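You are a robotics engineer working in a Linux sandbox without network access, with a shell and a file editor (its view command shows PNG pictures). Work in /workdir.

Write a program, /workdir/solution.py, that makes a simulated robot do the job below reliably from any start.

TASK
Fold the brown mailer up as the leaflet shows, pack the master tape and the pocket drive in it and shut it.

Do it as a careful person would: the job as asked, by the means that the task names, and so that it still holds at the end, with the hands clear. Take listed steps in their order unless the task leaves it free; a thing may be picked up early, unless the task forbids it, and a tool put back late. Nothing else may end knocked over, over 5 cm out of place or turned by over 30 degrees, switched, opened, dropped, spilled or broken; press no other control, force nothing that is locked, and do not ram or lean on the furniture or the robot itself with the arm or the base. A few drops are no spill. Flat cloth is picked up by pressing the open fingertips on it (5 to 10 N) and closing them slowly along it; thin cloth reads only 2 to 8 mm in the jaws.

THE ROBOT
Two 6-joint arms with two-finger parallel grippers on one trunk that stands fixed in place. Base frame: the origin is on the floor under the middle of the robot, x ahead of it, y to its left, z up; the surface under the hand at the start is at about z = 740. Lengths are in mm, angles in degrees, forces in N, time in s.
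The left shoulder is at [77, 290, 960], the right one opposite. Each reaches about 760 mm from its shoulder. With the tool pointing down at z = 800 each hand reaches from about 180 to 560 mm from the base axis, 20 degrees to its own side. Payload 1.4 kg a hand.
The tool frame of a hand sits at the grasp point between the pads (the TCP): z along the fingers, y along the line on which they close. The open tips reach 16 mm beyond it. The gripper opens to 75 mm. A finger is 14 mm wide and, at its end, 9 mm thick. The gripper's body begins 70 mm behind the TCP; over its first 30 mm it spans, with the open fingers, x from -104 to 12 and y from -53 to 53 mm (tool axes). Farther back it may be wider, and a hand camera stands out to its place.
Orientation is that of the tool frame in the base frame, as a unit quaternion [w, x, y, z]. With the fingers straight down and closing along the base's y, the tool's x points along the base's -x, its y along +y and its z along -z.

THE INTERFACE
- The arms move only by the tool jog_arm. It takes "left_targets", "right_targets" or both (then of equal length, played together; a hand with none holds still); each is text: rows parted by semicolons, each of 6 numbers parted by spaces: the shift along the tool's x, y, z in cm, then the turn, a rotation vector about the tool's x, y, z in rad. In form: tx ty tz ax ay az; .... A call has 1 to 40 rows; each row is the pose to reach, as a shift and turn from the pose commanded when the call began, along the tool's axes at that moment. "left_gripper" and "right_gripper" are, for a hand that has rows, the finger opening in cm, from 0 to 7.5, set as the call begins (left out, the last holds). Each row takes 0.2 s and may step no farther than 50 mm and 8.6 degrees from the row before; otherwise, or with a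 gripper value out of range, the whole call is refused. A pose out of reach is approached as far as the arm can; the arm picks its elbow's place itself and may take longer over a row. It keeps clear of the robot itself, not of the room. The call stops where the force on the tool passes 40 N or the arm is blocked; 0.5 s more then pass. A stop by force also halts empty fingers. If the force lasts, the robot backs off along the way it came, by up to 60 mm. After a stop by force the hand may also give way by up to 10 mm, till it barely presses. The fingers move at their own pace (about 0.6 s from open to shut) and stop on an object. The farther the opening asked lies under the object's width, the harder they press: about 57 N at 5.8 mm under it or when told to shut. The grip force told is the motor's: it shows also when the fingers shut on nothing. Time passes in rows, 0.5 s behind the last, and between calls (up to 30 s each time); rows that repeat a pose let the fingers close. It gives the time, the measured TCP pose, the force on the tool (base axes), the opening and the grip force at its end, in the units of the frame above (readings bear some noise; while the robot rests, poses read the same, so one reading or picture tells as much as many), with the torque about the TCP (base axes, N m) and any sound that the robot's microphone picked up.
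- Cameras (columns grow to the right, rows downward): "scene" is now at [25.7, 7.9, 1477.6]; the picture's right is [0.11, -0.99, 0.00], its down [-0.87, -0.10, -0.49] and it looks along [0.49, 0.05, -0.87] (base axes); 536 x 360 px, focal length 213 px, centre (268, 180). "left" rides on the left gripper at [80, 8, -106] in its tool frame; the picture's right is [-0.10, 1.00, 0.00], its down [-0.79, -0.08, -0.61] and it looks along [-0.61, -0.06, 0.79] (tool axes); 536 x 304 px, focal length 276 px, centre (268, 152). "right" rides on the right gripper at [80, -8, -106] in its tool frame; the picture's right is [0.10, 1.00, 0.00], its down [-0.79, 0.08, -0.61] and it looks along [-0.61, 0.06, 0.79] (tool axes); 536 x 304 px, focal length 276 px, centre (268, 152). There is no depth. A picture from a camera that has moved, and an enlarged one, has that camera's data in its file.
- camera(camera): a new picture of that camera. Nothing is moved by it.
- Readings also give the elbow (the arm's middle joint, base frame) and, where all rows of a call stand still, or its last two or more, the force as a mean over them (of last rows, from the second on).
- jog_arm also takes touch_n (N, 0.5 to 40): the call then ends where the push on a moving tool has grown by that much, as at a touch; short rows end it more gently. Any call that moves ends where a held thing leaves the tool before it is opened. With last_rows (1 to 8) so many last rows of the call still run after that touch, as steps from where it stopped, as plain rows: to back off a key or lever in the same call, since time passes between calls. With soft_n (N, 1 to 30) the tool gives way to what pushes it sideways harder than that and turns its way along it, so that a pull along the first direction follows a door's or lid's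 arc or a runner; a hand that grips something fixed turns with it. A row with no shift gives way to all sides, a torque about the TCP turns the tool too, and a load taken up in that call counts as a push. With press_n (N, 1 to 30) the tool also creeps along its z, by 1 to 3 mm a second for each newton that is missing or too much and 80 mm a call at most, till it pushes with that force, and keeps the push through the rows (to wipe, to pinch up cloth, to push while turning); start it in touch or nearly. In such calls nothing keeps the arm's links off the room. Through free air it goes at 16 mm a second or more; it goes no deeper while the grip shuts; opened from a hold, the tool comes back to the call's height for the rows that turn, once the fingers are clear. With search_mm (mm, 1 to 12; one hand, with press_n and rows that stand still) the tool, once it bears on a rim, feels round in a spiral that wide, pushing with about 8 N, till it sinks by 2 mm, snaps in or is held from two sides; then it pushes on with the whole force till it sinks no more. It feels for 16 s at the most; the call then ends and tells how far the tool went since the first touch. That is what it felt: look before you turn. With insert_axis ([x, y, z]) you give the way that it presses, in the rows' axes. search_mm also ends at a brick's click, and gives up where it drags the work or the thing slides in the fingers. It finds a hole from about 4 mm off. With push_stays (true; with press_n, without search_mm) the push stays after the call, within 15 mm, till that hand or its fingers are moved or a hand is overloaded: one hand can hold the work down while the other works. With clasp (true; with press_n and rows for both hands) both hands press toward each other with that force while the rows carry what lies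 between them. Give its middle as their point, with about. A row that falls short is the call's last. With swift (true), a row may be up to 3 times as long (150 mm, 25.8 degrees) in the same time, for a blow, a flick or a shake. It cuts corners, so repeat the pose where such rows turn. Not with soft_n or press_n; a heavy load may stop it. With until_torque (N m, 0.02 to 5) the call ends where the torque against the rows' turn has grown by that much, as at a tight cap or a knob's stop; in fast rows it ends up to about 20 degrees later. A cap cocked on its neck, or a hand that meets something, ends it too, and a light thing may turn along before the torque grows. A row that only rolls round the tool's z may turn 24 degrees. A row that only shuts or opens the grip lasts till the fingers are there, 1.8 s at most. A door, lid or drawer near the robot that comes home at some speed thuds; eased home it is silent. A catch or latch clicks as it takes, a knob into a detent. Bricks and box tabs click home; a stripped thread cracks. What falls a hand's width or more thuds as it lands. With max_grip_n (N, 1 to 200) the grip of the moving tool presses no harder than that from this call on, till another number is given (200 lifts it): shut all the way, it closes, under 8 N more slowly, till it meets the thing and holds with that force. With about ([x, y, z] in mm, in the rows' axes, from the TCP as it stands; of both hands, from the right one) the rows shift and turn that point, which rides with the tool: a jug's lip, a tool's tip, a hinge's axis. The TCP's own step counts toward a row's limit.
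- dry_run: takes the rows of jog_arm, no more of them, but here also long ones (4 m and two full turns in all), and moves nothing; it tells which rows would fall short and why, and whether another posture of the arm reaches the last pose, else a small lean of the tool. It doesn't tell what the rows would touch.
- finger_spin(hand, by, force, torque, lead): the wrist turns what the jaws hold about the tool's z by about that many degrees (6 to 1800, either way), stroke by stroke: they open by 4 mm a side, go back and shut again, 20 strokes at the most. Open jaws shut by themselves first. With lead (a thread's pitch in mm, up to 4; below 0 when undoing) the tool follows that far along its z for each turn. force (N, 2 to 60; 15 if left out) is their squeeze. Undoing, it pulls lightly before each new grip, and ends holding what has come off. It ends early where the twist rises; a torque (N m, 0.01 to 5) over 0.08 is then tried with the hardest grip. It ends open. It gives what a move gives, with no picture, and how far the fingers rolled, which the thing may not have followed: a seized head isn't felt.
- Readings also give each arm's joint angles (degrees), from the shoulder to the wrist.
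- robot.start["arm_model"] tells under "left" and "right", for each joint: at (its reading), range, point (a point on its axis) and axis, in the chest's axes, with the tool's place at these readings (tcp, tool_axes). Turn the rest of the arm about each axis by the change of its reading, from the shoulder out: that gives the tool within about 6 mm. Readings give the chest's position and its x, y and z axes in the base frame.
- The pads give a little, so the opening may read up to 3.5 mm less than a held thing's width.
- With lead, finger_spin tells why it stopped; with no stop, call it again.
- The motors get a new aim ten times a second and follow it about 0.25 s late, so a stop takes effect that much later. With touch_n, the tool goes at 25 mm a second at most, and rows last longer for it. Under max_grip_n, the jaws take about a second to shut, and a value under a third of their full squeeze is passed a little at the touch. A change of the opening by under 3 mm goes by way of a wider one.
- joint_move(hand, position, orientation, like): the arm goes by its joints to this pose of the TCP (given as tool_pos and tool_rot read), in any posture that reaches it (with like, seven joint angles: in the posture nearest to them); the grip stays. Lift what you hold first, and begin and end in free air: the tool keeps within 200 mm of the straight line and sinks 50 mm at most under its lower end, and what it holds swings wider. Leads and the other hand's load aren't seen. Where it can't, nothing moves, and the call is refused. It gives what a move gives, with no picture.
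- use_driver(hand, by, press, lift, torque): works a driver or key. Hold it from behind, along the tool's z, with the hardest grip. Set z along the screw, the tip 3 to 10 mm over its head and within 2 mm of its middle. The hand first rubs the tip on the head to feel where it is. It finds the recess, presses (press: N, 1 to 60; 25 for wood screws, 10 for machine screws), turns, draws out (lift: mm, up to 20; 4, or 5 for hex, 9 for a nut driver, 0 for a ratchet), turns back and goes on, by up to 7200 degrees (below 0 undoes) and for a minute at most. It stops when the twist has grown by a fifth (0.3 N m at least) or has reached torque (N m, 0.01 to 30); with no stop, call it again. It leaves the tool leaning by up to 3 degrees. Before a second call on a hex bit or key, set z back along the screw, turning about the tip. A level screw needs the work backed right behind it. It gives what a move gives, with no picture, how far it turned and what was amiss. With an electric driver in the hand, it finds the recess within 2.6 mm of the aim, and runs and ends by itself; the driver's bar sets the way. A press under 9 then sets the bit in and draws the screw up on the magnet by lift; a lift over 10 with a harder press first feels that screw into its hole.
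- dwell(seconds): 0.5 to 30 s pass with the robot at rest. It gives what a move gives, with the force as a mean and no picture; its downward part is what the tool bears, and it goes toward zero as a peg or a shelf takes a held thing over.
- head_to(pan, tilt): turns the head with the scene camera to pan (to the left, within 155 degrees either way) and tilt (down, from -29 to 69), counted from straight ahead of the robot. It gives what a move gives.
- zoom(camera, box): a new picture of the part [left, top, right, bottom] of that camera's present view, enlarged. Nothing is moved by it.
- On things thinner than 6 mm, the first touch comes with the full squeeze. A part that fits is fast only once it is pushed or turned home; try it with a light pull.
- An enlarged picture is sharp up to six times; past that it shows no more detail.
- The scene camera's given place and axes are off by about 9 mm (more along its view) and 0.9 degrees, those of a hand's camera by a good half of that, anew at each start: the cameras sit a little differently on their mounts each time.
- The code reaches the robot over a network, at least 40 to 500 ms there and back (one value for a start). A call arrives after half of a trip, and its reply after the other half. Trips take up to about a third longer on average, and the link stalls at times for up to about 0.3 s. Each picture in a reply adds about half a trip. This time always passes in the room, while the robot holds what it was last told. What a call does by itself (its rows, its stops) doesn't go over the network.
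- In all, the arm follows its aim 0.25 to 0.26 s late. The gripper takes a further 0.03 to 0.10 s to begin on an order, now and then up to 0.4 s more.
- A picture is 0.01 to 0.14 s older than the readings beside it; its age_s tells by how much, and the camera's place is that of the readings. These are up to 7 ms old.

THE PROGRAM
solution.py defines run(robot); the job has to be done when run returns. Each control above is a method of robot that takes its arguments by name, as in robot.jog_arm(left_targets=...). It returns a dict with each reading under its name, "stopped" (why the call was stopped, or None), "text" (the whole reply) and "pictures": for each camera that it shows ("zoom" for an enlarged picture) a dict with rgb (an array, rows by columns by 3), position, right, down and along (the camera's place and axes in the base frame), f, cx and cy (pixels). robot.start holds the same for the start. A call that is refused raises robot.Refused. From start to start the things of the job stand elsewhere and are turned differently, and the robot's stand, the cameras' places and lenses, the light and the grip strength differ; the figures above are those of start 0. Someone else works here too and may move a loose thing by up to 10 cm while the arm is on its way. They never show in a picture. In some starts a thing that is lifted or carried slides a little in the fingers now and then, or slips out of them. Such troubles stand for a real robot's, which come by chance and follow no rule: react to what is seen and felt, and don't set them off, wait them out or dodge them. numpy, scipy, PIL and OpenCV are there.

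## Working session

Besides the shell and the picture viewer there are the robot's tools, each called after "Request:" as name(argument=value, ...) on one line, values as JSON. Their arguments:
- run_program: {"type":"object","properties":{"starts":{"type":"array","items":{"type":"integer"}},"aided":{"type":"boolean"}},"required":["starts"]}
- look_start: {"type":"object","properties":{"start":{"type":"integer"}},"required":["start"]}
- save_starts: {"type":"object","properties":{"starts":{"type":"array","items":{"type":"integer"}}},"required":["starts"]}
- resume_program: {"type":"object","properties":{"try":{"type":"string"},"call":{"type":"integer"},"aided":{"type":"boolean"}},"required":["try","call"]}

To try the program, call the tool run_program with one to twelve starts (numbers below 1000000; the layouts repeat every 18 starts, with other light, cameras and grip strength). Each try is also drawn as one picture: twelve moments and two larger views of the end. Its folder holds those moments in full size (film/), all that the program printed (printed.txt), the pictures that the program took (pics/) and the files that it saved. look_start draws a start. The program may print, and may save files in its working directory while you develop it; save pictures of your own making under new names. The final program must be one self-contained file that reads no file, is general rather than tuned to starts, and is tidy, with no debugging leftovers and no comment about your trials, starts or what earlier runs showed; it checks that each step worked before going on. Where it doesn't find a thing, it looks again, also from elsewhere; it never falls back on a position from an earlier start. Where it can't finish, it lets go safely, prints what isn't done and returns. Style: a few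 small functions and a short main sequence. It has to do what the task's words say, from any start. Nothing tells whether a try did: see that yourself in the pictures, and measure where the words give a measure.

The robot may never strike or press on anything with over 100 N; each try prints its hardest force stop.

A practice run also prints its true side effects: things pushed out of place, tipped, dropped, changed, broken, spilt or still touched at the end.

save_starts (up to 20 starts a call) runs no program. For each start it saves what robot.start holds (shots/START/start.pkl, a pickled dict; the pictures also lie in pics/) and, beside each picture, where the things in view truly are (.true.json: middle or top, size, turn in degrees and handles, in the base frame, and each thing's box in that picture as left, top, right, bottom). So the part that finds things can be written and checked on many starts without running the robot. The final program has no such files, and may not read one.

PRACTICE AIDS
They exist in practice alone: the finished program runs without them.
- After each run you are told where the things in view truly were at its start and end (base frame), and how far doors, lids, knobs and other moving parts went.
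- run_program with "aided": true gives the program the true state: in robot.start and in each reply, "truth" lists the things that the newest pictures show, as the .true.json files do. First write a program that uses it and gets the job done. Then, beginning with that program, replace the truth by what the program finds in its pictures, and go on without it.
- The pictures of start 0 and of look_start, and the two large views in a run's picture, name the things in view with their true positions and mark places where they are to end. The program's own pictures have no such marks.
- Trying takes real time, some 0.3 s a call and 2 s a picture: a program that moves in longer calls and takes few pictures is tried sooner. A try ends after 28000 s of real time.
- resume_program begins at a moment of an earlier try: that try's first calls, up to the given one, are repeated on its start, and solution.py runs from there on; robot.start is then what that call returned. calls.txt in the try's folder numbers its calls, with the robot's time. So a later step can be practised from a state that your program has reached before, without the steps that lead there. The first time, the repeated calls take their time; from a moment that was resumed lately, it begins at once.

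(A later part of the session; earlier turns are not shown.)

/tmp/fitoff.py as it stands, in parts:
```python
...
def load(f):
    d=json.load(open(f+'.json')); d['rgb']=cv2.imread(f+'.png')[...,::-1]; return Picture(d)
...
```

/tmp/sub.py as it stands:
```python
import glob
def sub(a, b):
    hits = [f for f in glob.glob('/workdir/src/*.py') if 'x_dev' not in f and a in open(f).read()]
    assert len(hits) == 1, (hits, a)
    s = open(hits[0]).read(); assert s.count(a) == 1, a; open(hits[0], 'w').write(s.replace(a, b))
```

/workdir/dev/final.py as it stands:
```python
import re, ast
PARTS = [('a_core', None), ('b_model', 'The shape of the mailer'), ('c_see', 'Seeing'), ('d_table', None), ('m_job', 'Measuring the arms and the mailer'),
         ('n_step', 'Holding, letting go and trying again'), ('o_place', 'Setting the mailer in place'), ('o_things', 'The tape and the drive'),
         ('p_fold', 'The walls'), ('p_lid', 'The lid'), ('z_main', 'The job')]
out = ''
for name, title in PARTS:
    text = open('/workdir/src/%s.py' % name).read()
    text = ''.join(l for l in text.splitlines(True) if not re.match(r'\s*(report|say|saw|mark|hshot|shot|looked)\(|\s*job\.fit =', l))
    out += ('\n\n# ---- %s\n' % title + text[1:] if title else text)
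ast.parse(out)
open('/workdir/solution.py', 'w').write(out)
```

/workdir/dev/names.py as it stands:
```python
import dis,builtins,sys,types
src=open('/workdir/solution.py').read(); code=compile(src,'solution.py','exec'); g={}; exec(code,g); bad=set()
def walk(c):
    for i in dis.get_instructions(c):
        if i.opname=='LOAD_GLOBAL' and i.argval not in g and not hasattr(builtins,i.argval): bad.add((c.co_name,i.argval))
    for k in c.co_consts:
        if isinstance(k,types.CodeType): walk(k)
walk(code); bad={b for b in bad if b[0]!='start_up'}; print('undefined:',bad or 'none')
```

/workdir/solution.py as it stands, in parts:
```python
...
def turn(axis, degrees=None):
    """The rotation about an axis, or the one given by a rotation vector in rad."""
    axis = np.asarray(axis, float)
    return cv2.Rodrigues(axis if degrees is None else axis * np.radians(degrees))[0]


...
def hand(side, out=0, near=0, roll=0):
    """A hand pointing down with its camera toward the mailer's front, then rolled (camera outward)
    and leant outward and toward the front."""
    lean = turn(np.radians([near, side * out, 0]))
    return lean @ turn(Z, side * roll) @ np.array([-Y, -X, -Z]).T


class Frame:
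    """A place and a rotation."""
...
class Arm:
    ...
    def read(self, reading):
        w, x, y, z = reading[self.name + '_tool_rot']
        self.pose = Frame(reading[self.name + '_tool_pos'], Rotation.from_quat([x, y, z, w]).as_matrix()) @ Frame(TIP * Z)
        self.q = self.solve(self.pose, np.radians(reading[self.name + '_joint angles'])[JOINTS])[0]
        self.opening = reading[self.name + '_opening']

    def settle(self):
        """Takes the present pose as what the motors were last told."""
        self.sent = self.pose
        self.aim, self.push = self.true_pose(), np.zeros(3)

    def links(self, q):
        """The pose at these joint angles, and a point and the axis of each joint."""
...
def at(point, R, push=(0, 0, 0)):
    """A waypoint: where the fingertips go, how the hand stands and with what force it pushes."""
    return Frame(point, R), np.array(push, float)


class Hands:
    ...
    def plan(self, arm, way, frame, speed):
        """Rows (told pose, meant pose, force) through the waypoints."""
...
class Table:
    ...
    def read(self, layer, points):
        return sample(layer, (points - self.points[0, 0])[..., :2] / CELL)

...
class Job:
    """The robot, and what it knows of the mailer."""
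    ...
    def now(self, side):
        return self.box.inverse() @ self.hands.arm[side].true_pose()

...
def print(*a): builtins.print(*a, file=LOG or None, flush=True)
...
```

```bash
cd /workdir; python3 dev/final.py; python3 dev/names.py; cat > /tmp/t5.py <<'E'
import pickle,glob
exec(open('/workdir/solution.py').read())
s=pickle.load(open(sorted(glob.glob('/workdir/shots/*/start.pkl'))[0],'rb'))
class Rb: start=s
job=Job(Rb()); job.box=Frame((380.6,49.2,741.2),turn(Z,-92.3)); arm=job.hands.arm[1]
for k in (0,.2):
  for d in (-10,0,5,10,15):
    arm.q=np.radians([2.6,48.9,87.5,46.9,90,97.5+d]); arm.pose=arm.links(arm.q)[0]; arm.settle()
    R, pose = turn(X, 7) @ hand(1, 5, 0, 90), job.now(1)
    unwound = pose.R @ arm.pose.R.T @ arm.links(arm.q - (0, 0, 0, 0, 0, k * arm.q[5]))[0].R
    way=[at((*pose.p[:2], 40), pose.R), at((max(pose.p[0], 270), pose.p[1], 40), unwound),at((270, -25, 42), R), at((175, -25, 45), R)]
    try: print(k,d,len(job.hands.plan(arm,way,job.box,130)))
    except Failed as e: print(k,d,e)
E
python3 /tmp/t5.py; awk 'length>135' solution.py; wc solution.py
```

```text
undefined: none
0 -10 34
0 0 a pose is out of reach of the right hand
0 5 a pose is out of reach of the right hand
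0 10 a pose is out of reach of the right hand
0 15 a pose is out of reach of the right hand
0.2 -10 33
0.2 0 36
0.2 5 36
0.2 10 37
0.2 15 38
    unwound = pose.R @ arm.pose.R.T @ arm.links(arm.q - (0, 0, 0, 0, 0, .2 * arm.q[5]))[0].R  # the wrist must turn back the way it came
 1805 11569 87621 solution.py
```

```bash
cd /workdir; cat > /tmp/e2.py <<'E'
exec(open('/tmp/sub.py').read())
sub("""    unwound = pose.R @ arm.pose.R.T @ arm.links(arm.q - (0, 0, 0, 0, 0, .2 * arm.q[5]))[0].R  # the wrist must turn back the way it came
""","""    unwound = pose.R @ arm.pose.R.T @ arm.links(arm.q * (1, 1, 1, 1, 1, .8))[0].R  # the wrist has to roll back the way it came
""")
E
python3 /tmp/e2.py; python3 dev/final.py; python3 dev/names.py; awk 'length>135' solution.py; grep -n "report\|say(\|saw(\|mark(\|looked\|TRUTH\|truth\|open(\|pickle\|job.fit\|run 0\|start [0-9]" solution.py; grep -n "print(" solution.py; awk '/^def fold_walls|^def side_parts/{p=1} 1' solution.py | sed -n '/^PANELS/,/^class Picture/p' | head -110
```

```text
undefined: none
1717:def reopen(job):
844:            print('Setback:', failure)
1002:        print('Setback:', trouble)
1801:        print('The mailer is folded, packed and shut.')
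1805:        print('Stopped: %s. Not done: %s.' % (trouble, '; '.join(to_do)))
PANELS = blank()
SLOTS = [flip([(74, -11), (78.5, -11), (78.5, 11), (74, 11)], side) for side in NAME]
GRID = vec(220, 120)  # the flat blank is drawn in half millimetres from this far left and in front of the origin


def side_parts(side):
    return [NAME[side] + part for part in (' outer wall', ' wall top', ' inner wall')]


def draw_blank():
    labels = np.full((800, 880), -1, np.int16)
    for label, outline in [*enumerate(p[3] for p in PANELS.values()), *((-1, slot) for slot in SLOTS)]:
        cv2.fillPoly(labels, [np.int32((outline + GRID) * 32)], label, shift=4)
    return labels


LABELS = draw_blank()


def panel_at(flat):
    """The number of the panel at each point of the flat blank, or -1."""
    u, v = np.clip(np.nan_to_num((flat[..., :2] + GRID) * 2 + .5), 0, (879, 799)).astype(int).T
    return LABELS[v, u].T


def along_outline(outline, step):
    """Points along an outline, with their outward normals."""
    outline = np.array(outline, float)
    outline = outline if cv2.contourArea(np.float32(outline), True) > 0 else outline[::-1]
    for a, b in zip(outline, np.roll(outline, -1, axis=0)):
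        length = np.linalg.norm(b - a)
        count = round(length / step)
        for i in range(count):
            yield vec(*(a + (b - a) * (i + .5) / count), 0), vec(b[1] - a[1], a[0] - b[0], 0) / length


def panel_edges():
    """Points round the panels: their panels, places, outward normals and the panels beyond them (-1 at a cut edge)."""
    edges = [(i, p, n, panel_at(p + 1.2 * n)) for i, panel in enumerate(PANELS.values()) for p, n in along_outline(panel[3], 4)]
    edges += [(0, p, -n, -1) for slot in SLOTS for p, n in along_outline(slot, 2.2)]
    return [np.array(column) for column in zip(*edges)]


EDGE_PANEL, EDGE_POINT, EDGE_NORMAL, EDGE_BEYOND = panel_edges()
CUT = EDGE_BEYOND < 0


def panel_frames(angle):
    """For each panel, the frame that takes its flat middle plane to its place in the folded mailer."""
    frames = {None: Frame(1.5 * Z)}
    for name, (parent, point, axis, _) in PANELS.items():
        R, point = turn(axis, angle.get(name, 0)), vec(*point, 0)
        frames[name] = frames[parent] @ Frame(point - R @ point, R)
    return {name: frames[name] for name in PANELS}


def corners(angle):
    return np.concatenate([frame(np.insert(PANELS[name][3], 2, 0, axis=1)) for name, frame in panel_frames(angle).items()])


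def hidden(points, eye, frames):
    """Which of the points a panel hides from the eye."""
    behind = np.zeros(len(points), bool)
    for label, frame in enumerate(frames):
        start, end = frame.inverse()(eye), frame.inverse()(points)
        for height in (-1.2, 1.2):
            share = (start[2] - height) / (start[2] - end[:, 2] + 1e-9)
            behind |= (share > 0) & (share < 1) & (panel_at(start + share[:, None] * (end - start)) == label) \
                & ((1 - share) * np.linalg.norm(end - start, axis=1) > 1.5)
    return behind


# ---- Seeing

class Picture:
```

```bash
cd /workdir; a=$(grep -n "^def pack" solution.py | cut -d: -f1); b=$(grep -n "^TUCKED" solution.py | cut -d: -f1); sed -n "$((a+10)),${b}p" solution.py
```

```text
# ---- The walls

class Flap:
    """A wall of the mailer, and the point of an edge by which a hand raises it."""

    def __init__(self, name, side, pivot, edge, moment):
        self.name, self.side = name, side
        self.pivot = vec(*pivot, 1.5)
        self.radius = np.linalg.norm(vec(*edge, 1.5) - self.pivot)
        self.out = (vec(*edge, 1.5) - self.pivot) / self.radius
        self.force = moment / self.radius

    def along(self, angle):
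        return self.out * cos(angle) + Z * sin(angle)

    def normal(self, angle):
        return Z * cos(angle) - self.out * sin(angle)

    def edge(self, angle):
        return self.pivot + self.radius * self.along(angle)

    def behind(self, angle, overlap):
        """Where the fingertips are when they lie against the flap, so far below its edge."""
        point = self.edge(angle) - overlap * self.along(max(angle, 90)) + 8 * self.out
        return np.maximum(point, (-np.inf, -np.inf, 3))


def break_crease(job, flap, R, top, squeeze, slant=(0, 0, 0)):
    """Slides the shut fingers over the table against the edge of a flat wall and lifts it by friction."""
    side, out = flap.side, flap.out
    beside = flap.edge(0) + 14 * out + 3 * Z
    job.go(side, at(beside + 70 * Z, R), at(beside + 10 * Z, R), speed=220, grip=0)
    job.go(side, at(beside - 6 * Z, R), at(beside - 6 * Z, R, -3.5 * Z), speed=40)
    start = job.now(side).p - 6 * out
    job.go(side, *[at(start, R, -share * min(squeeze[1][0], 7.5) * (out + slant) - 3.5 * Z) for share in np.linspace(.3, 1, 8)])
    offset = job.now(side).p - flap.edge(0)
    if abs(offset @ out - 7) > 9:
        raise Failed('the fingers missed the edge of the ' + flap.name)
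    way = [at(flap.edge(a) + offset, R, flap.force * min(1, a / 8) * flap.normal(a) - np.interp(a, *squeeze) * (flap.along(a) + slant))
           for a in (0, 3, *np.arange(top, 6, -10)[::-1])]
    job.go(side, *way, speed=flap.radius * .8)
    job.go(side, at(job.now(side).p + 8 * out, R), at(flap.edge(top / 2) + 25 * out + 12 * Z, R), speed=150)


def push_over(job, flap, stance, top, overlap, last):
    """Gets behind a wall that has begun to rise, pushes it on to the top angle and holds it there.
    Stance gives the hand's rotation at each angle."""
    side, start = flap.side, job.angle[flap.name]
    first = flap.behind(start, overlap) + 14 * flap.out
    job.go(side, at(first + 10 * flap.out + (overlap + 20) * Z, stance(start)), at(first, stance(start)), speed=220, grip=0)
    way = []
    for a in np.linspace(start, top, 14):
        across, along = np.interp(a, [start, start * 1.5 + 25], [0, 1]), np.interp(a, [35, 50, 80], [.8, .6, 0])
        push = across * flap.normal(a) - along * flap.along(a)
        way.append(at(flap.behind(a, overlap), stance(a), flap.force * np.interp(a, [start, start + 12], [0, 1]) * push))
    job.go(side, *way, at(flap.behind(top, overlap), stance(top), last * flap.force * flap.normal(top)), speed=flap.radius)
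    job.hands.dwell(7)
    back = [at(flap.behind(a, overlap), stance(a)) for a in np.linspace(top - 10, 65, 6)]
    job.go(side, *back, at(flap.behind(62, -25), stance(62)), speed=200)


def raise_front(job):
    flap = Flap('front wall', 1, (26, -51.5), (26, -112.3), 265)
    if job.angle[flap.name] < 8:
        hold(job, -1, (0, 22), hand(-1, near=-33, roll=90), (0, -4, -18))
        break_crease(job, flap, hand(1, roll=-90), 50, ([15, 50], [8, 7.5]))
    else:
        hold(job, -1, (-10, 62), hand(-1, near=-33, roll=90), (0, -3, -15))
        push_over(job, flap, lambda angle: hand(1, 10, 15, -90), 148, np.interp(job.angle[flap.name], [24, 32], [13, 18]), 2.8)


def raise_back(job):
    """The half-raised lid outweighs the floor and tips it, so its angle is measured with the floor held down."""
    flap = Flap('back wall', -1, (-92, 51.5), (-92, 199), 265)
    if job.angle[flap.name] < 35:
        hold(job, 1, (-20, 5), hand(1, out=30, roll=60), (0, 3, -18))
        look(job, {flap.name: (0, 40)})
        for enough in 12, 12, 7, 6:
            if job.angle[flap.name] >= enough:
                break
            break_crease(job, flap, hand(-1, roll=71), 55, ([15, 50], [8, 5]), -.3 * X)
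            make_way(job, -1)
            look(job, {flap.name: (0, 40)})
        lift_off(job, 1)
    if job.angle[flap.name] >= 6:
        hold(job, 1, (141, 0), hand(1, out=33, near=21), (0, 0, -18))
        push_over(job, flap, lambda angle: hand(-1, np.interp(angle, [105, 145], [39, 15]), roll=85), 145, 18, 1.3)
        job.go(1, at(job.now(1).p + 100 * Z, job.now(1).R), speed=200)


EAR_STANCES = {'back': ([0, 60, 100], [(42, 10, -25), (45, 16, -30), (45, 28, -30)]),
               'front': ([0, 60, 130], [(40, 18, 100), (45, 15, 90), (45, 8, 80)])}


def fold_ear(job, side, end):
    """Pushes an ear round low down, so that its wall stays upright."""
    name, toward = '%s %s ear' % (NAME[side], end), 1 if end == 'back' else -1

    def behind(angle, gap=10, radius=36, force=0):
        frame = panel_frames({**job.angle, name: angle})[name]
        knots, stances = EAR_STANCES[end]
        R = hand(side, *(np.interp(angle, knots, column) for column in zip(*stances)))
        return at(frame((side * (80 + radius), toward * 65, -gap)), R, force * frame.R @ Z)
    start = job.angle[name]
    first = behind(start, 22, 85)[0]
    job.go(side, at(first.p + 70 * Z, first.R), at(first.p, first.R), behind(start, 22), speed=200, grip=0)
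    job.go(side, *[behind(a, force=np.interp(a - start, [0, 15], [0, 3])) for a in np.linspace(start, 146, 14)], speed=45)
    job.hands.dwell(3)
    last = behind(146)[0]
    job.go(side, behind(125), behind(110), at(behind(110)[0].p + (side * 45, 0, 70), last.R), speed=150)


def fold_ears(job, side):
    place_tray(job, side)
    grip_front(job, -side)
    for end in ('back', 'front'):
        if job.angle['%s %s ear' % (NAME[side], end)] < 68:
            fold_ear(job, side, end)


def by_finger(side, point, R, opening, push=(0, 0, 0)):
    """The waypoint that puts the middle of one finger's tip on a point: the inner finger, or the front one if the hand is rolled."""
    return at(point + R @ (0, -side * (opening / 2 + 4), 4), R, push)


def behind_strip(side, outer, bend, across=0., along=0., gap=5):
    """The waypoint that lays the inner finger on the end of a side flap whose two upper creases share the bend."""
    parts, slope = side_parts(side), outer + bend
    frame = panel_frames(dict(zip(parts, (outer, bend / 2, bend / 2))))[parts[2]]
    lean, near = np.interp(slope, [60, 130, 180, 240], [0, 15, 15, 0]), np.interp(slope, [40, 100], [0, 32])
    point = frame((side * 209.5, np.interp(slope, [40, 120], [-20, -13]), -1.5))
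    point -= turn(-side * Y, max(slope, 90 - lean)) @ (side * 20, 0, gap)
    return by_finger(side, np.maximum(point, (-np.inf, -np.inf, 8)), hand(side, lean, near), 62, frame.R @ (-side * along, 0, across))


def stand_up(job, side, outer, bend):
    """Pushes a side flap that is half rolled upright with the outer finger, and rolls it on with the inner one."""
    R, flap = hand(side, 42, 30), Flap(None, side, (side * 83.3, -13), (side * 140, -13), 170)
    way = [by_finger(-side, flap.edge(a) - 6 * flap.normal(a), R, 40, flap.force * flap.normal(a) * (a > outer))
           for a in np.linspace(outer - 5, 96, 7)]
    job.go(side, at(way[0][0](-70 * Z), R), way[0], speed=220, grip=40)
    for finger, push in (behind_strip(side, 90, b, 3.3, -2) for b in (bend, 125)):
        way.append(by_finger(side, finger((0, side * 35, -4)), hand(side, 20, 32), 40, push))
    job.go(side, *way, speed=60)


def roll_over(job, side):
    """Pushes a half-raised side flap up, over the ears and down with one finger, while the other comes to lie outside."""
    outer, top, inner = (job.angle[name] for name in side_parts(side))
    bend, first = top + inner, behind_strip(side, outer, top + inner, gap=20)[0]
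    if bend > 75:
        stand_up(job, side, outer, bend)
        steps, bend = [(90, 128, 3.3, -2)] * 2, 128
    else:
        job.go(side, at(first.p + (side * 10, 0, 60), first.R), at(first.p, first.R), speed=220, grip=62)
        steps = [(o, bend + np.interp(o - outer, [0, 20], [0, 22]), np.interp(o - outer, [0, 15], [.5, 1.7]),
                  np.interp(o + bend, [30, 70], [2, 0])) for o in np.linspace(outer, 90, 7)]
    steps += [(90, b, 3.3, np.interp(b, [90, 130], [0, -2])) for b in np.linspace(min(bend + 22, 130), 152, 9)[1:]]
    for i in range(0, len(steps), 5):
        job.go(side, *(behind_strip(side, *step) for step in steps[i:i + 5]), speed=70, grip=62)
        lag = side * (job.now(side).p - behind_strip(side, *steps[i + 4])[0].p)[0]
        if lag > (8.5 if steps[i + 4][1] < 135 else 18) or np.linalg.norm(job.hands.arm[side].force()) > 10:
            job.go(side, *(behind_strip(side, *step[:2]) for step in steps[i + 3::-2]), at(first.p, first.R), speed=70)
            raise Failed('the %s wall is caught' % NAME[side])


def lean_back(job, side, shift):
    """Lets the gripped lid go back a little. A back wall that is quite upright gets under a side wall's top and props it."""
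    job.go(side, at(job.now(side).p + shift * Y, job.now(side).R, -15 * Z), speed=30)


def rock(job, side, squeeze):
    """Grips the double wall and leans inward. The fingers roll on it, and the inner one draws the inner wall down."""
    R, clicks, x = hand(side, 0, 32), job.hands.clicks, job.now(side).p[0]
    job.hands.grip(side, 14)
    job.go(side, at((x, -10, 25), R))
    job.hands.grip(side, 0, squeeze)
    point = job.now(side).p
    for angle in 0, 4.5, 9, 13, 17, 20:
        if job.hands.clicks == clicks:
            job.go(side, *[at(point, turn(Y, -side * angle) @ R, (side * angle * squeeze / 80, 0, -12))] * 2, speed=30)
    job.go(side, at(job.now(side).p, job.now(side).R))
    job.hands.grip(side, 28)
    job.go(side, at(point, R))


def latch(job, side):
    """Squeezes the double wall shut, and works the inner wall down till its tab clicks into the slot."""
    R, clicks = hand(side, 0, 32), job.hands.clicks
    job.go(side, *[at((side * 84, -10, 26), R, -6 * Z)] * 2, grip=46)
    job.go(side, at((side * 79, -10, job.now(side).p[2]), R))
    for squeeze, forward in (20, True), (20, False), (12, True), (30, False):
        if job.hands.clicks > clicks:
            break
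        if forward:
            set_upright(job, -side, 15, (2, 3))
        else:
            lean_back(job, -side, 6)
        if job.hands.grip(side, 0) > 11:
            job.go(side, at(job.now(side).p, R, 4 * Z), at(job.now(side).p, R))
        if job.hands.clicks == clicks:
            rock(job, side, squeeze)


def flatten_wing(job):
    """Pushes back the wing by which the back wall was raised, as it would stand in the side flap's way."""
    R = hand(-1, 35, 10, 90)
    job.go(-1, at((-135, 5, 150), R), at((-108, 12, 118), R), speed=200, grip=0)
    job.go(-1, at((-108, 60, 118), R, 2.5 * Y), speed=60)
    job.go(-1, at((-108, 25, 118), R), at((-150, 5, 140), R), speed=150)
    job.angle['left lid wing'] = -3


def raise_side(job, side):
    """Lifts a side flap off the table, and tells whether a finger fits under its end."""
    names = side_parts(side)

    def risen():
        return panel_frames(job.angle)[names[2]]((side * 209.5, 0, 0))[2] >= 15
    for _ in range(3):
        if not risen():
            break_crease(job, Flap(names[0], side, (side * 83.3, -27), (side * 209.5, -27), 160), hand(side), 55, ([3, 15], [6, 3]))
            make_way(job, side)
            look(job, {names[0]: (0, 60)})
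    return risen()


def fold_side(job, side):
    """One hand holds the mailer by its lid while the other rolls a side flap over the ears."""
    place_tray(job, side, side)
    grip_panel(job, -side, 'lid', (-side * 57, 51, 91), turn(X, -2) @ hand(-side, 55, 0, 90), 15)
    if side < 0:
        flatten_wing(job)
        make_way(job, -1)
    look(job, {'back wall': (60, 100)})
    if job.angle['back wall'] < 78:
        raise Failed('the back wall is not upright')
    if side > 0 and job.angle['back wall'] > 88:
        lean_back(job, -side, 2)
    if raise_side(job, side):
        roll_over(job, side)
        clicks = job.hands.clicks
        try:
            latch(job, side)
        finally:
            job.hands.grip(side, 40)
            if job.hands.clicks == clicks:  # a loose inner wall would hook the finger
                steps = (90, 150), (90, 130), (80, 110), (60, 100), (45, 90, 0, 0, 25)
                job.go(side, *(behind_strip(side, *step) for step in steps), speed=60, grip=62)


def fold_walls(job):
    attempt(job, 'raise the front wall', raise_front, lambda: job.angle['front wall'] > 74, {'front wall': (0, 100)}, 7)
    attempt(job, 'raise the back wall', raise_back, lambda: job.angle['back wall'] > 62,
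            {'back wall': (0, 100), 'left lid wing': (0, 50)})
    for side in NAME:
        ears = ['%s %s ear' % (NAME[side], end) for end in ('back', 'front')]
        attempt(job, 'fold the %s ears' % NAME[side], lambda job: fold_ears(job, side),
                lambda: min(job.angle[ear] for ear in ears) > 68, {'back wall': (56, 100), **dict.fromkeys(ears, (0, 110))}, 3)
    for side in NAME:
        parts = side_parts(side)
        attempt(job, 'fold the %s wall' % NAME[side], lambda job: fold_side(job, side),
                lambda: sum(job.angle[part] for part in parts) > 245, {'back wall': (56, 100), parts[0]: (0, 60)})


# ---- The lid

TUCKED = 112  # bent so far, the tuck flap passes the front wall and keeps most of its spring
```

```bash
cd /workdir; cp solution.py dev/final064.py; cp -r src dev/src064; python3 /tmp/t5.py | tail -3
```

```text
0.2 5 36
0.2 10 37
0.2 15 38
```

Request:
run_program(starts=[1038,1039,1040,1041,1042,1043,1044,1045,1046,1047,1048,1049])

```text
start 1038: the program ran to its end; ended at 858 s after 400 calls; force stops 0; side effects: none; picture: runs/064_start1038/film.png
truly, at the start (base frame, mm): brown mailer middle [378.0, 2.0, 741.0], turned -80.0 degrees; master tape middle [363.0, -278.0, 748.0], turned -73.0 degrees; brown mailer inside top [382.0, 3.0, 743.0], turned -80.0 degrees; pocket drive middle [552.0, -222.0, 748.0], turned 9.0 degrees; green synth lead middle [378.0, 412.0, 743.0]; brown mailer right inner wall middle [410.0, -176.0, 741.0], turned to -0.0 degrees (shut 90.0, open 0.0); brown mailer right front ear middle [317.0, -113.0, 741.0], turned to -0.0 degrees (shut 90.0, open 0.0); brown mailer right wall top middle [404.0, -143.0, 741.0], turned to -0.0 degrees (shut 90.0, open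 0.0); red synth lead middle [378.0, 501.0, 743.0]; brown mailer right outer wall middle [398.0, -110.0, 741.0], turned to -0.0 degrees (shut 90.0, open 0.0); green plug middle [473.0, 391.0, 746.0], turned -90.0 degrees; green plug middle [473.0, 433.0, 746.0], turned -90.0 degrees; red plug middle [473.0, 480.0, 746.0], turned -90.0 degrees; brown mailer right back ear middle [475.0, -84.0, 741.0], turned to 0.0 degrees (shut 90.0, open 0.0); brown mailer front wall middle [298.0, -12.0, 741.0], turned to 0.0 degrees (shut 90.0, open 0.0); brown mailer left inner wall middle [346.0, 180.0, 741.0], turned to -0.0 degrees (shut 90.0, open 0.0)
truly, at the end (base frame, mm): brown mailer middle [398.0, 28.0, 741.0], turned -90.0 degrees; brown mailer left wall top middle [398.0, 108.0, 803.0], turned to 80.4 degrees (shut 90.0, open 0.0); brown mailer left front ear middle [369.0, 108.0, 771.0], turned to 89.6 degrees (shut 90.0, open 0.0); green synth lead middle [378.0, 412.0, 743.0]; brown mailer left outer wall middle [398.0, 111.0, 772.0], turned to 89.6 degrees (shut 90.0, open 0.0); brown mailer left inner wall middle [398.0, 104.0, 774.0], turned to 98.8 degrees (shut 90.0, open 0.0); brown mailer left lid wing middle [400.0, 96.0, 778.0], turned to 100.1 degrees (shut 90.0, open 0.0); brown mailer left back ear middle [426.0, 108.0, 770.0], turned to 89.5 degrees (shut 90.0, open 0.0); brown mailer right wall top middle [399.0, -52.0, 803.0], turned to 80.6 degrees (shut 90.0, open 0.0); green plug middle [473.0, 391.0, 746.0], turned -90.0 degrees; brown mailer right front ear middle [370.0, -52.0, 771.0], turned to 89.5 degrees (shut 90.0, open 0.0); brown mailer right outer wall middle [399.0, -56.0, 772.0], turned to 89.6 degrees (shut 90.0, open 0.0); brown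 mailer right inner wall middle [399.0, -49.0, 774.0], turned to 98.7 degrees (shut 90.0, open 0.0); brown mailer right lid wing middle [401.0, -40.0, 778.0], turned to 100.1 degrees (shut 90.0, open 0.0); brown mailer lid middle [399.0, 28.0, 800.0], turned to 92.0 degrees (shut 90.0, open 0.0); green plug middle [473.0, 433.0, 746.0], turned -90.0 degrees
truly, parts that move: brown mailer right inner wall turns from 90 (shut) to 0 (open) degrees: -0 at the start, -0 to 112.1 on the way, 98.7 at the end; brown mailer right front ear turns from 90 (shut) to 0 (open) degrees: -0 at the start, -18.7 to 170.9 on the way, 89.5 at the end; brown mailer right wall top turns from 90 (shut) to 0 (open) degrees: -0 at the start, -0.2 to 97.6 on the way, 80.6 at the end; brown mailer right outer wall turns from 90 (shut) to 0 (open) degrees: -0 at the start, -0.1 to 90.4 on the way, 89.6 at the end; brown mailer right back ear turns from 90 (shut) to 0 (open) degrees: 0 at the start, -0.2 to 148.5 on the way, 89.5 at the end; brown mailer front wall turns from 90 (shut) to 0 (open) degrees: 0 at the start, 0 to 145 on the way, 89.8 at the end; brown mailer left inner wall turns from 90 (shut) to 0 (open) degrees: -0 at the start, -0 to 111.8 on the way, 98.8 at the end; brown mailer left wall top turns from 90 (shut) to 0 (open) degrees: -0 at the start, -0 to 97.3 on the way, 80.4 at the end
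The mailer is folded, packed and shut.

start 1039: the program ran to its end; ended at 934 s after 404 calls; force stops 0; side effects: none; picture: runs/064_start1039/film.png
truly, at the start (base frame, mm): brown mailer middle [320.0, -25.0, 741.0], turned -101.0 degrees; master tape middle [331.0, -332.0, 748.0], turned -162.0 degrees; brown mailer inside top [324.0, -26.0, 743.0], turned -101.0 degrees; pocket drive middle [508.0, -202.0, 750.0], turned 137.0 degrees; brown mailer front wall middle [240.0, -10.0, 741.0], turned to 0.0 degrees (shut 90.0, open 0.0); brown mailer left front ear middle [260.0, 91.0, 741.0], turned to -0.0 degrees (shut 90.0, open 0.0); brown mailer left outer wall middle [341.0, 87.0, 741.0], turned to -0.0 degrees (shut 90.0, open 0.0); brown mailer right front ear middle [222.0, -110.0, 741.0], turned to -0.0 degrees (shut 90.0, open 0.0); brown mailer back wall middle [401.0, -40.0, 742.0], turned to 0.0 degrees (shut 90.0, open 0.0); brown mailer left wall top middle [348.0, 120.0, 741.0], turned to 0.0 degrees (shut 90.0, open 0.0); brown mailer right outer wall middle [299.0, -137.0, 741.0], turned to -0.0 degrees (shut 90.0, open 0.0); brown mailer left back ear middle [418.0, 61.0, 741.0], turned to 0.0 degrees (shut 90.0, open 0.0); brown mailer left inner wall middle [354.0, 153.0, 741.0], turned to 0.0 degrees (shut 90.0, open 0.0); brown mailer right wall top middle [292.0, -170.0, 741.0], turned to -0.0 degrees (shut 90.0, open 0.0); brown mailer right back ear middle [380.0, -141.0, 742.0], turned to -0.0 degrees (shut 90.0, open 0.0); brown mailer right inner wall middle [286.0, -202.0, 741.0], turned to -0.0 degrees (shut 90.0, open 0.0)
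truly, at the end (base frame, mm): brown mailer middle [382.0, 21.0, 741.0], turned -89.0 degrees; brown mailer inside top [386.0, 21.0, 743.0], turned -89.0 degrees; pocket drive middle [385.0, 21.0, 768.0], turned -89.0 degrees; brown mailer left wall top middle [381.0, 101.0, 803.0], turned to 79.9 degrees (shut 90.0, open 0.0); brown mailer left front ear middle [351.0, 101.0, 771.0], turned to 89.7 degrees (shut 90.0, open 0.0); brown mailer left outer wall middle [381.0, 105.0, 772.0], turned to 89.6 degrees (shut 90.0, open 0.0); brown mailer left inner wall middle [381.0, 98.0, 774.0], turned to 99.3 degrees (shut 90.0, open 0.0); brown mailer left lid wing middle [382.0, 89.0, 778.0], turned to 101.8 degrees (shut 90.0, open 0.0); brown mailer right wall top middle [384.0, -59.0, 803.0], turned to 78.6 degrees (shut 90.0, open 0.0); brown mailer left back ear middle [409.0, 102.0, 770.0], turned to 89.5 degrees (shut 90.0, open 0.0); green synth lead middle [328.0, 462.0, 743.0]; brown mailer right outer wall middle [384.0, -62.0, 772.0], turned to 89.7 degrees (shut 90.0, open 0.0); green plug middle [423.0, 441.0, 746.0], turned -90.0 degrees; brown mailer right inner wall middle [384.0, -55.0, 774.0], turned to 100.6 degrees (shut 90.0, open 0.0); brown mailer right lid wing middle [385.0, -46.0, 778.0], turned to 101.3 degrees (shut 90.0, open 0.0); brown mailer right back ear middle [412.0, -58.0, 770.0], turned to 89.5 degrees (shut 90.0, open 0.0)
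truly, parts that move: brown mailer front wall turns from 90 (shut) to 0 (open) degrees: 0 at the start, 0 to 144.9 on the way, 89.4 at the end; brown mailer left front ear turns from 90 (shut) to 0 (open) degrees: -0 at the start, -18.6 to 169.5 on the way, 89.7 at the end; brown mailer left outer wall turns from 90 (shut) to 0 (open) degrees: -0 at the start, -0.1 to 90.4 on the way, 89.6 at the end; brown mailer right front ear turns from 90 (shut) to 0 (open) degrees: -0 at the start, -18.6 to 170.8 on the way, 89.7 at the end; brown mailer back wall turns from 90 (shut) to 0 (open) degrees: 0 at the start, 0 to 91.4 on the way, 91 at the end; brown mailer left wall top turns from 90 (shut) to 0 (open) degrees: 0 at the start, 0 to 96.4 on the way, 79.9 at the end; brown mailer right outer wall turns from 90 (shut) to 0 (open) degrees: -0 at the start, -0.1 to 90.8 on the way, 89.7 at the end; brown mailer left back ear turns from 90 (shut) to 0 (open) degrees: 0 at the start, -0.6 to 132.5 on the way, 89.5 at the end
The mailer is folded, packed and shut.

start 1040: the program ran to its end; ended at 826 s after 397 calls; force stops 0; side effects: none; picture: runs/064_start1040/film.png
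truly, at the start (base frame, mm): brown mailer middle [364.0, 100.0, 742.0], turned 28.0 degrees; master tape middle [298.0, -122.0, 748.0], turned 127.0 degrees; brown mailer inside top [362.0, 104.0, 743.0], turned 28.0 degrees; pocket drive middle [498.0, -187.0, 748.0], turned 101.0 degrees; brown mailer back wall middle [326.0, 173.0, 742.0], turned to -0.1 degrees (shut 90.0, open 0.0); brown mailer right back ear middle [417.0, 219.0, 742.0], turned to -0.0 degrees (shut 90.0, open 0.0); brown mailer left front ear middle [310.0, -18.0, 742.0], turned to -0.0 degrees (shut 90.0, open 0.0); brown mailer lid middle [288.0, 244.0, 742.0], turned to -0.0 degrees (shut 90.0, open 0.0); brown mailer right outer wall middle [465.0, 153.0, 742.0], turned to -0.0 degrees (shut 90.0, open 0.0); brown mailer right lid wing middle [372.0, 288.0, 742.0], turned to -0.0 degrees (shut 90.0, open 0.0); brown mailer left back ear middle [235.0, 124.0, 742.0], turned to -0.0 degrees (shut 90.0, open 0.0); brown mailer right wall top middle [495.0, 169.0, 742.0], turned to -0.0 degrees (shut 90.0, open 0.0); brown mailer front wall middle [401.0, 28.0, 742.0], turned to -0.0 degrees (shut 90.0, open 0.0); brown mailer left lid wing middle [205.0, 201.0, 742.0], turned to -0.0 degrees (shut 90.0, open 0.0); brown mailer left outer wall middle [262.0, 48.0, 742.0], turned to -0.0 degrees (shut 90.0, open 0.0); brown mailer right front ear middle [492.0, 76.0, 742.0], turned to -0.0 degrees (shut 90.0, open 0.0)
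truly, at the end (base frame, mm): brown mailer middle [402.0, 27.0, 741.0], turned -92.0 degrees; brown mailer inside top [406.0, 27.0, 743.0], turned -92.0 degrees; brown mailer left wall top middle [404.0, 108.0, 803.0], turned to 80.9 degrees (shut 90.0, open 0.0); brown mailer left front ear middle [375.0, 108.0, 771.0], turned to 89.7 degrees (shut 90.0, open 0.0); brown mailer left outer wall middle [404.0, 111.0, 772.0], turned to 89.6 degrees (shut 90.0, open 0.0); brown mailer left inner wall middle [404.0, 104.0, 774.0], turned to 98.3 degrees (shut 90.0, open 0.0); brown mailer left lid wing middle [405.0, 95.0, 778.0], turned to 100.1 degrees (shut 90.0, open 0.0); brown mailer right wall top middle [399.0, -53.0, 803.0], turned to 79.9 degrees (shut 90.0, open 0.0); brown mailer left back ear middle [432.0, 107.0, 770.0], turned to 89.5 degrees (shut 90.0, open 0.0); brown mailer right outer wall middle [399.0, -56.0, 772.0], turned to 89.6 degrees (shut 90.0, open 0.0); brown mailer right inner wall middle [399.0, -49.0, 774.0], turned to 99.3 degrees (shut 90.0, open 0.0); brown mailer right lid wing middle [401.0, -41.0, 778.0], turned to 100.1 degrees (shut 90.0, open 0.0); brown mailer right back ear middle [428.0, -54.0, 770.0], turned to 89.5 degrees (shut 90.0, open 0.0); brown mailer lid middle [402.0, 27.0, 800.0], turned to 91.6 degrees (shut 90.0, open 0.0); brown mailer front wall middle [350.0, 29.0, 772.0], turned to 89.3 degrees (shut 90.0, open 0.0); brown mailer tuck flap middle [353.0, 29.0, 771.0], turned to 88.0 degrees (shut 90.0, open 0.0)
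truly, parts that move: brown mailer back wall turns from 90 (shut) to 0 (open) degrees: -0.1 at the start, -0.1 to 91.4 on the way, 91.1 at the end; brown mailer right back ear turns from 90 (shut) to 0 (open) degrees: -0 at the start, -0.4 to 144 on the way, 89.5 at the end; brown mailer left front ear turns from 90 (shut) to 0 (open) degrees: -0 at the start, -16.3 to 169.4 on the way, 89.7 at the end; brown mailer lid turns from 90 (shut) to 0 (open) degrees: -0 at the start, -4.8 to 91.6 on the way, 91.6 at the end; brown mailer right outer wall turns from 90 (shut) to 0 (open) degrees: -0 at the start, -0.1 to 90.4 on the way, 89.6 at the end; brown mailer right lid wing turns from 90 (shut) to 0 (open) degrees: -0 at the start, -0.5 to 172 on the way, 100.1 at the end; brown mailer left back ear turns from 90 (shut) to 0 (open) degrees: -0 at the start, -0 to 150 on the way, 89.5 at the end; brown mailer right wall top turns from 90 (shut) to 0 (open) degrees: -0 at the start, -0.2 to 95.8 on the way, 79.9 at the end
The mailer is folded, packed and shut.

start 1041: the program ran to its end; ended at 1056 s after 489 calls; force stops 0; side effects: none; picture: runs/064_start1041/film.png
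truly, at the start (base frame, mm): brown mailer middle [367.0, 123.0, 742.0], turned -22.0 degrees; master tape middle [579.0, -128.0, 748.0], turned 136.0 degrees; brown mailer inside top [369.0, 127.0, 743.0], turned -22.0 degrees; pocket drive middle [557.0, 59.0, 751.0], turned -160.0 degrees; brown mailer left outer wall middle [262.0, 165.0, 742.0], turned to -0.0 degrees (shut 90.0, open 0.0); brown mailer left front ear middle [242.0, 86.0, 742.0], turned to -0.0 degrees (shut 90.0, open 0.0); brown mailer left wall top middle [230.0, 178.0, 741.0], turned to -0.0 degrees (shut 90.0, open 0.0); brown mailer front wall middle [337.0, 47.0, 742.0], turned to -0.0 degrees (shut 90.0, open 0.0); brown mailer left back ear middle [302.0, 236.0, 741.0], turned to 0.0 degrees (shut 90.0, open 0.0); brown mailer left inner wall middle [199.0, 190.0, 741.0], turned to -0.0 degrees (shut 90.0, open 0.0); brown mailer back wall middle [398.0, 199.0, 741.0], turned to 0.0 degrees (shut 90.0, open 0.0); brown mailer left lid wing middle [340.0, 309.0, 741.0], turned to 0.0 degrees (shut 90.0, open 0.0); brown mailer right front ear middle [433.0, 10.0, 742.0], turned to -0.0 degrees (shut 90.0, open 0.0); brown mailer right outer wall middle [473.0, 81.0, 742.0], turned to 0.0 degrees (shut 90.0, open 0.0); brown mailer lid middle [428.0, 274.0, 741.0], turned to -0.0 degrees (shut 90.0, open 0.0); brown mailer right back ear middle [492.0, 160.0, 741.0], turned to 0.0 degrees (shut 90.0, open 0.0)
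truly, at the end (base frame, mm): brown mailer middle [377.0, 22.0, 741.0], turned -88.0 degrees; brown mailer inside top [381.0, 22.0, 743.0], turned -88.0 degrees; pocket drive middle [375.0, 23.0, 768.0], turned -92.0 degrees; brown mailer left wall top middle [374.0, 102.0, 803.0], turned to 81.0 degrees (shut 90.0, open 0.0); brown mailer left outer wall middle [374.0, 105.0, 772.0], turned to 89.6 degrees (shut 90.0, open 0.0); brown mailer left inner wall middle [374.0, 98.0, 774.0], turned to 98.3 degrees (shut 90.0, open 0.0); brown mailer left lid wing middle [377.0, 90.0, 778.0], turned to 100.5 degrees (shut 90.0, open 0.0); brown mailer left back ear middle [403.0, 103.0, 770.0], turned to 89.5 degrees (shut 90.0, open 0.0); brown mailer right wall top middle [381.0, -58.0, 803.0], turned to 78.5 degrees (shut 90.0, open 0.0); brown mailer right front ear middle [352.0, -59.0, 771.0], turned to 89.5 degrees (shut 90.0, open 0.0); brown mailer right outer wall middle [381.0, -61.0, 772.0], turned to 89.7 degrees (shut 90.0, open 0.0); brown mailer right inner wall middle [381.0, -54.0, 774.0], turned to 100.7 degrees (shut 90.0, open 0.0); brown mailer right lid wing middle [382.0, -46.0, 778.0], turned to 100.5 degrees (shut 90.0, open 0.0); brown mailer lid middle [378.0, 22.0, 800.0], turned to 92.1 degrees (shut 90.0, open 0.0); brown mailer right back ear middle [409.0, -57.0, 770.0], turned to 89.5 degrees (shut 90.0, open 0.0); brown mailer front wall middle [326.0, 20.0, 772.0], turned to 90.0 degrees (shut 90.0, open 0.0)
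truly, parts that move: brown mailer left outer wall turns from 90 (shut) to 0 (open) degrees: -0 at the start, -0 to 90.4 on the way, 89.6 at the end; brown mailer left front ear turns from 90 (shut) to 0 (open) degrees: -0 at the start, -20.1 to 169 on the way, 89.5 at the end; brown mailer left wall top turns from 90 (shut) to 0 (open) degrees: -0 at the start, -0.1 to 98.8 on the way, 81 at the end; brown mailer front wall turns from 90 (shut) to 0 (open) degrees: -0 at the start, -0 to 145.6 on the way, 90 at the end; brown mailer left back ear turns from 90 (shut) to 0 (open) degrees: 0 at the start, -0.6 to 147.9 on the way, 89.5 at the end; brown mailer left inner wall turns from 90 (shut) to 0 (open) degrees: -0 at the start, -0 to 112.1 on the way, 98.3 at the end; brown mailer back wall turns from 90 (shut) to 0 (open) degrees: 0 at the start, -0.4 to 91.3 on the way, 90.5 at the end; brown mailer left lid wing turns from 90 (shut) to 0 (open) degrees: 0 at the start, -22.7 to 172 on the way, 100.5 at the end
The mailer is folded, packed and shut.

start 1042: the program ran to its end; ended at 789 s after 399 calls; force stops 0; side effects: none; picture: runs/064_start1042/film.png
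truly, at the start (base frame, mm): brown mailer middle [254.0, -24.0, 742.0], turned -53.0 degrees; master tape middle [483.0, -112.0, 748.0], turned -152.0 degrees; brown mailer inside top [257.0, -22.0, 743.0], turned -53.0 degrees; pocket drive middle [316.0, -208.0, 750.0], turned 95.0 degrees; brown mailer left back ear middle [256.0, 106.0, 742.0], turned to 0.0 degrees (shut 90.0, open 0.0); brown mailer back wall middle [319.0, 25.0, 742.0], turned to -0.0 degrees (shut 90.0, open 0.0); brown mailer left outer wall middle [185.0, 67.0, 742.0], turned to -0.0 degrees (shut 90.0, open 0.0); brown mailer left lid wing middle [326.0, 149.0, 742.0], turned to 0.0 degrees (shut 90.0, open 0.0); brown mailer lid middle [383.0, 74.0, 742.0], turned to 0.0 degrees (shut 90.0, open 0.0); brown mailer front wall middle [189.0, -74.0, 742.0], turned to 0.0 degrees (shut 90.0, open 0.0); brown mailer right back ear middle [380.0, -57.0, 742.0], turned to -0.0 degrees (shut 90.0, open 0.0); brown mailer right inner wall middle [363.0, -168.0, 741.0], turned to 0.0 degrees (shut 90.0, open 0.0); brown mailer right front ear middle [252.0, -155.0, 742.0], turned to -0.0 degrees (shut 90.0, open 0.0); brown mailer right wall top middle [343.0, -142.0, 741.0], turned to 0.0 degrees (shut 90.0, open 0.0); brown mailer right outer wall middle [323.0, -115.0, 742.0], turned to -0.0 degrees (shut 90.0, open 0.0); brown mailer right lid wing middle [440.0, -1.0, 742.0], turned to -0.0 degrees (shut 90.0, open 0.0)
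truly, at the end (base frame, mm): brown mailer middle [377.0, 18.0, 741.0], turned -91.0 degrees; master tape middle [382.0, 26.0, 751.0], turned -91.0 degrees; brown mailer left wall top middle [379.0, 98.0, 803.0], turned to 80.4 degrees (shut 90.0, open 0.0); brown mailer right wall top middle [376.0, -62.0, 803.0], turned to 79.7 degrees (shut 90.0, open 0.0); green plug middle [323.0, 441.0, 746.0], turned -90.0 degrees; brown mailer left outer wall middle [379.0, 102.0, 772.0], turned to 89.6 degrees (shut 90.0, open 0.0); brown mailer left inner wall middle [379.0, 95.0, 774.0], turned to 98.8 degrees (shut 90.0, open 0.0); brown mailer left lid wing middle [380.0, 86.0, 778.0], turned to 100.9 degrees (shut 90.0, open 0.0); brown mailer left back ear middle [407.0, 98.0, 770.0], turned to 89.5 degrees (shut 90.0, open 0.0); brown mailer right outer wall middle [376.0, -65.0, 772.0], turned to 89.6 degrees (shut 90.0, open 0.0); brown mailer right inner wall middle [376.0, -58.0, 774.0], turned to 99.5 degrees (shut 90.0, open 0.0); brown mailer right lid wing middle [378.0, -50.0, 778.0], turned to 99.3 degrees (shut 90.0, open 0.0); brown mailer right back ear middle [404.0, -62.0, 770.0], turned to 89.5 degrees (shut 90.0, open 0.0); green plug middle [323.0, 483.0, 746.0], turned -90.0 degrees; green synth lead middle [228.0, 462.0, 743.0]; brown mailer lid middle [378.0, 18.0, 800.0], turned to 91.6 degrees (shut 90.0, open 0.0)
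truly, parts that move: brown mailer left back ear turns from 90 (shut) to 0 (open) degrees: 0 at the start, -0.9 to 131.7 on the way, 89.5 at the end; brown mailer back wall turns from 90 (shut) to 0 (open) degrees: -0 at the start, -0.5 to 91.4 on the way, 91 at the end; brown mailer left outer wall turns from 90 (shut) to 0 (open) degrees: -0 at the start, -0 to 90.4 on the way, 89.6 at the end; brown mailer left lid wing turns from 90 (shut) to 0 (open) degrees: 0 at the start, -28.1 to 172 on the way, 100.9 at the end; brown mailer lid turns from 90 (shut) to 0 (open) degrees: 0 at the start, -4.6 to 91.6 on the way, 91.6 at the end; brown mailer front wall turns from 90 (shut) to 0 (open) degrees: 0 at the start, 0 to 144.7 on the way, 89.4 at the end; brown mailer right back ear turns from 90 (shut) to 0 (open) degrees: -0 at the start, -0.9 to 145.3 on the way, 89.5 at the end; brown mailer right inner wall turns from 90 (shut) to 0 (open) degrees: 0 at the start, -0.1 to 111.3 on the way, 99.5 at the end
The mailer is folded, packed and shut.

start 1043: the program ran to its end; ended at 849 s after 396 calls; force stops 0; side effects: none; picture: runs/064_start1043/film.png
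truly, at the start (base frame, mm): brown mailer middle [397.0, 154.0, 741.0], turned -116.0 degrees; master tape middle [545.0, -265.0, 748.0], turned -12.0 degrees; brown mailer inside top [400.0, 152.0, 743.0], turned -116.0 degrees; pocket drive middle [508.0, -141.0, 748.0], turned -53.0 degrees; brown mailer front wall middle [324.0, 190.0, 741.0], turned to 0.0 degrees (shut 90.0, open 0.0); brown mailer left front ear middle [370.0, 282.0, 741.0], turned to -0.0 degrees (shut 90.0, open 0.0); brown mailer right front ear middle [279.0, 98.0, 741.0], turned to -0.0 degrees (shut 90.0, open 0.0); brown mailer left outer wall middle [447.0, 256.0, 741.0], turned to -0.0 degrees (shut 90.0, open 0.0); brown mailer right outer wall middle [346.0, 52.0, 741.0], turned to -0.0 degrees (shut 90.0, open 0.0); brown mailer right inner wall middle [317.0, -8.0, 741.0], turned to -0.0 degrees (shut 90.0, open 0.0); brown mailer back wall middle [470.0, 118.0, 741.0], turned to -0.0 degrees (shut 90.0, open 0.0); brown mailer left wall top middle [462.0, 287.0, 741.0], turned to -0.0 degrees (shut 90.0, open 0.0); brown mailer right wall top middle [331.0, 22.0, 741.0], turned to -0.0 degrees (shut 90.0, open 0.0); brown mailer left back ear middle [514.0, 210.0, 741.0], turned to 0.0 degrees (shut 90.0, open 0.0); brown mailer right back ear middle [424.0, 27.0, 741.0], turned to 0.0 degrees (shut 90.0, open 0.0); brown mailer left inner wall middle [477.0, 316.0, 741.0], turned to -0.0 degrees (shut 90.0, open 0.0)
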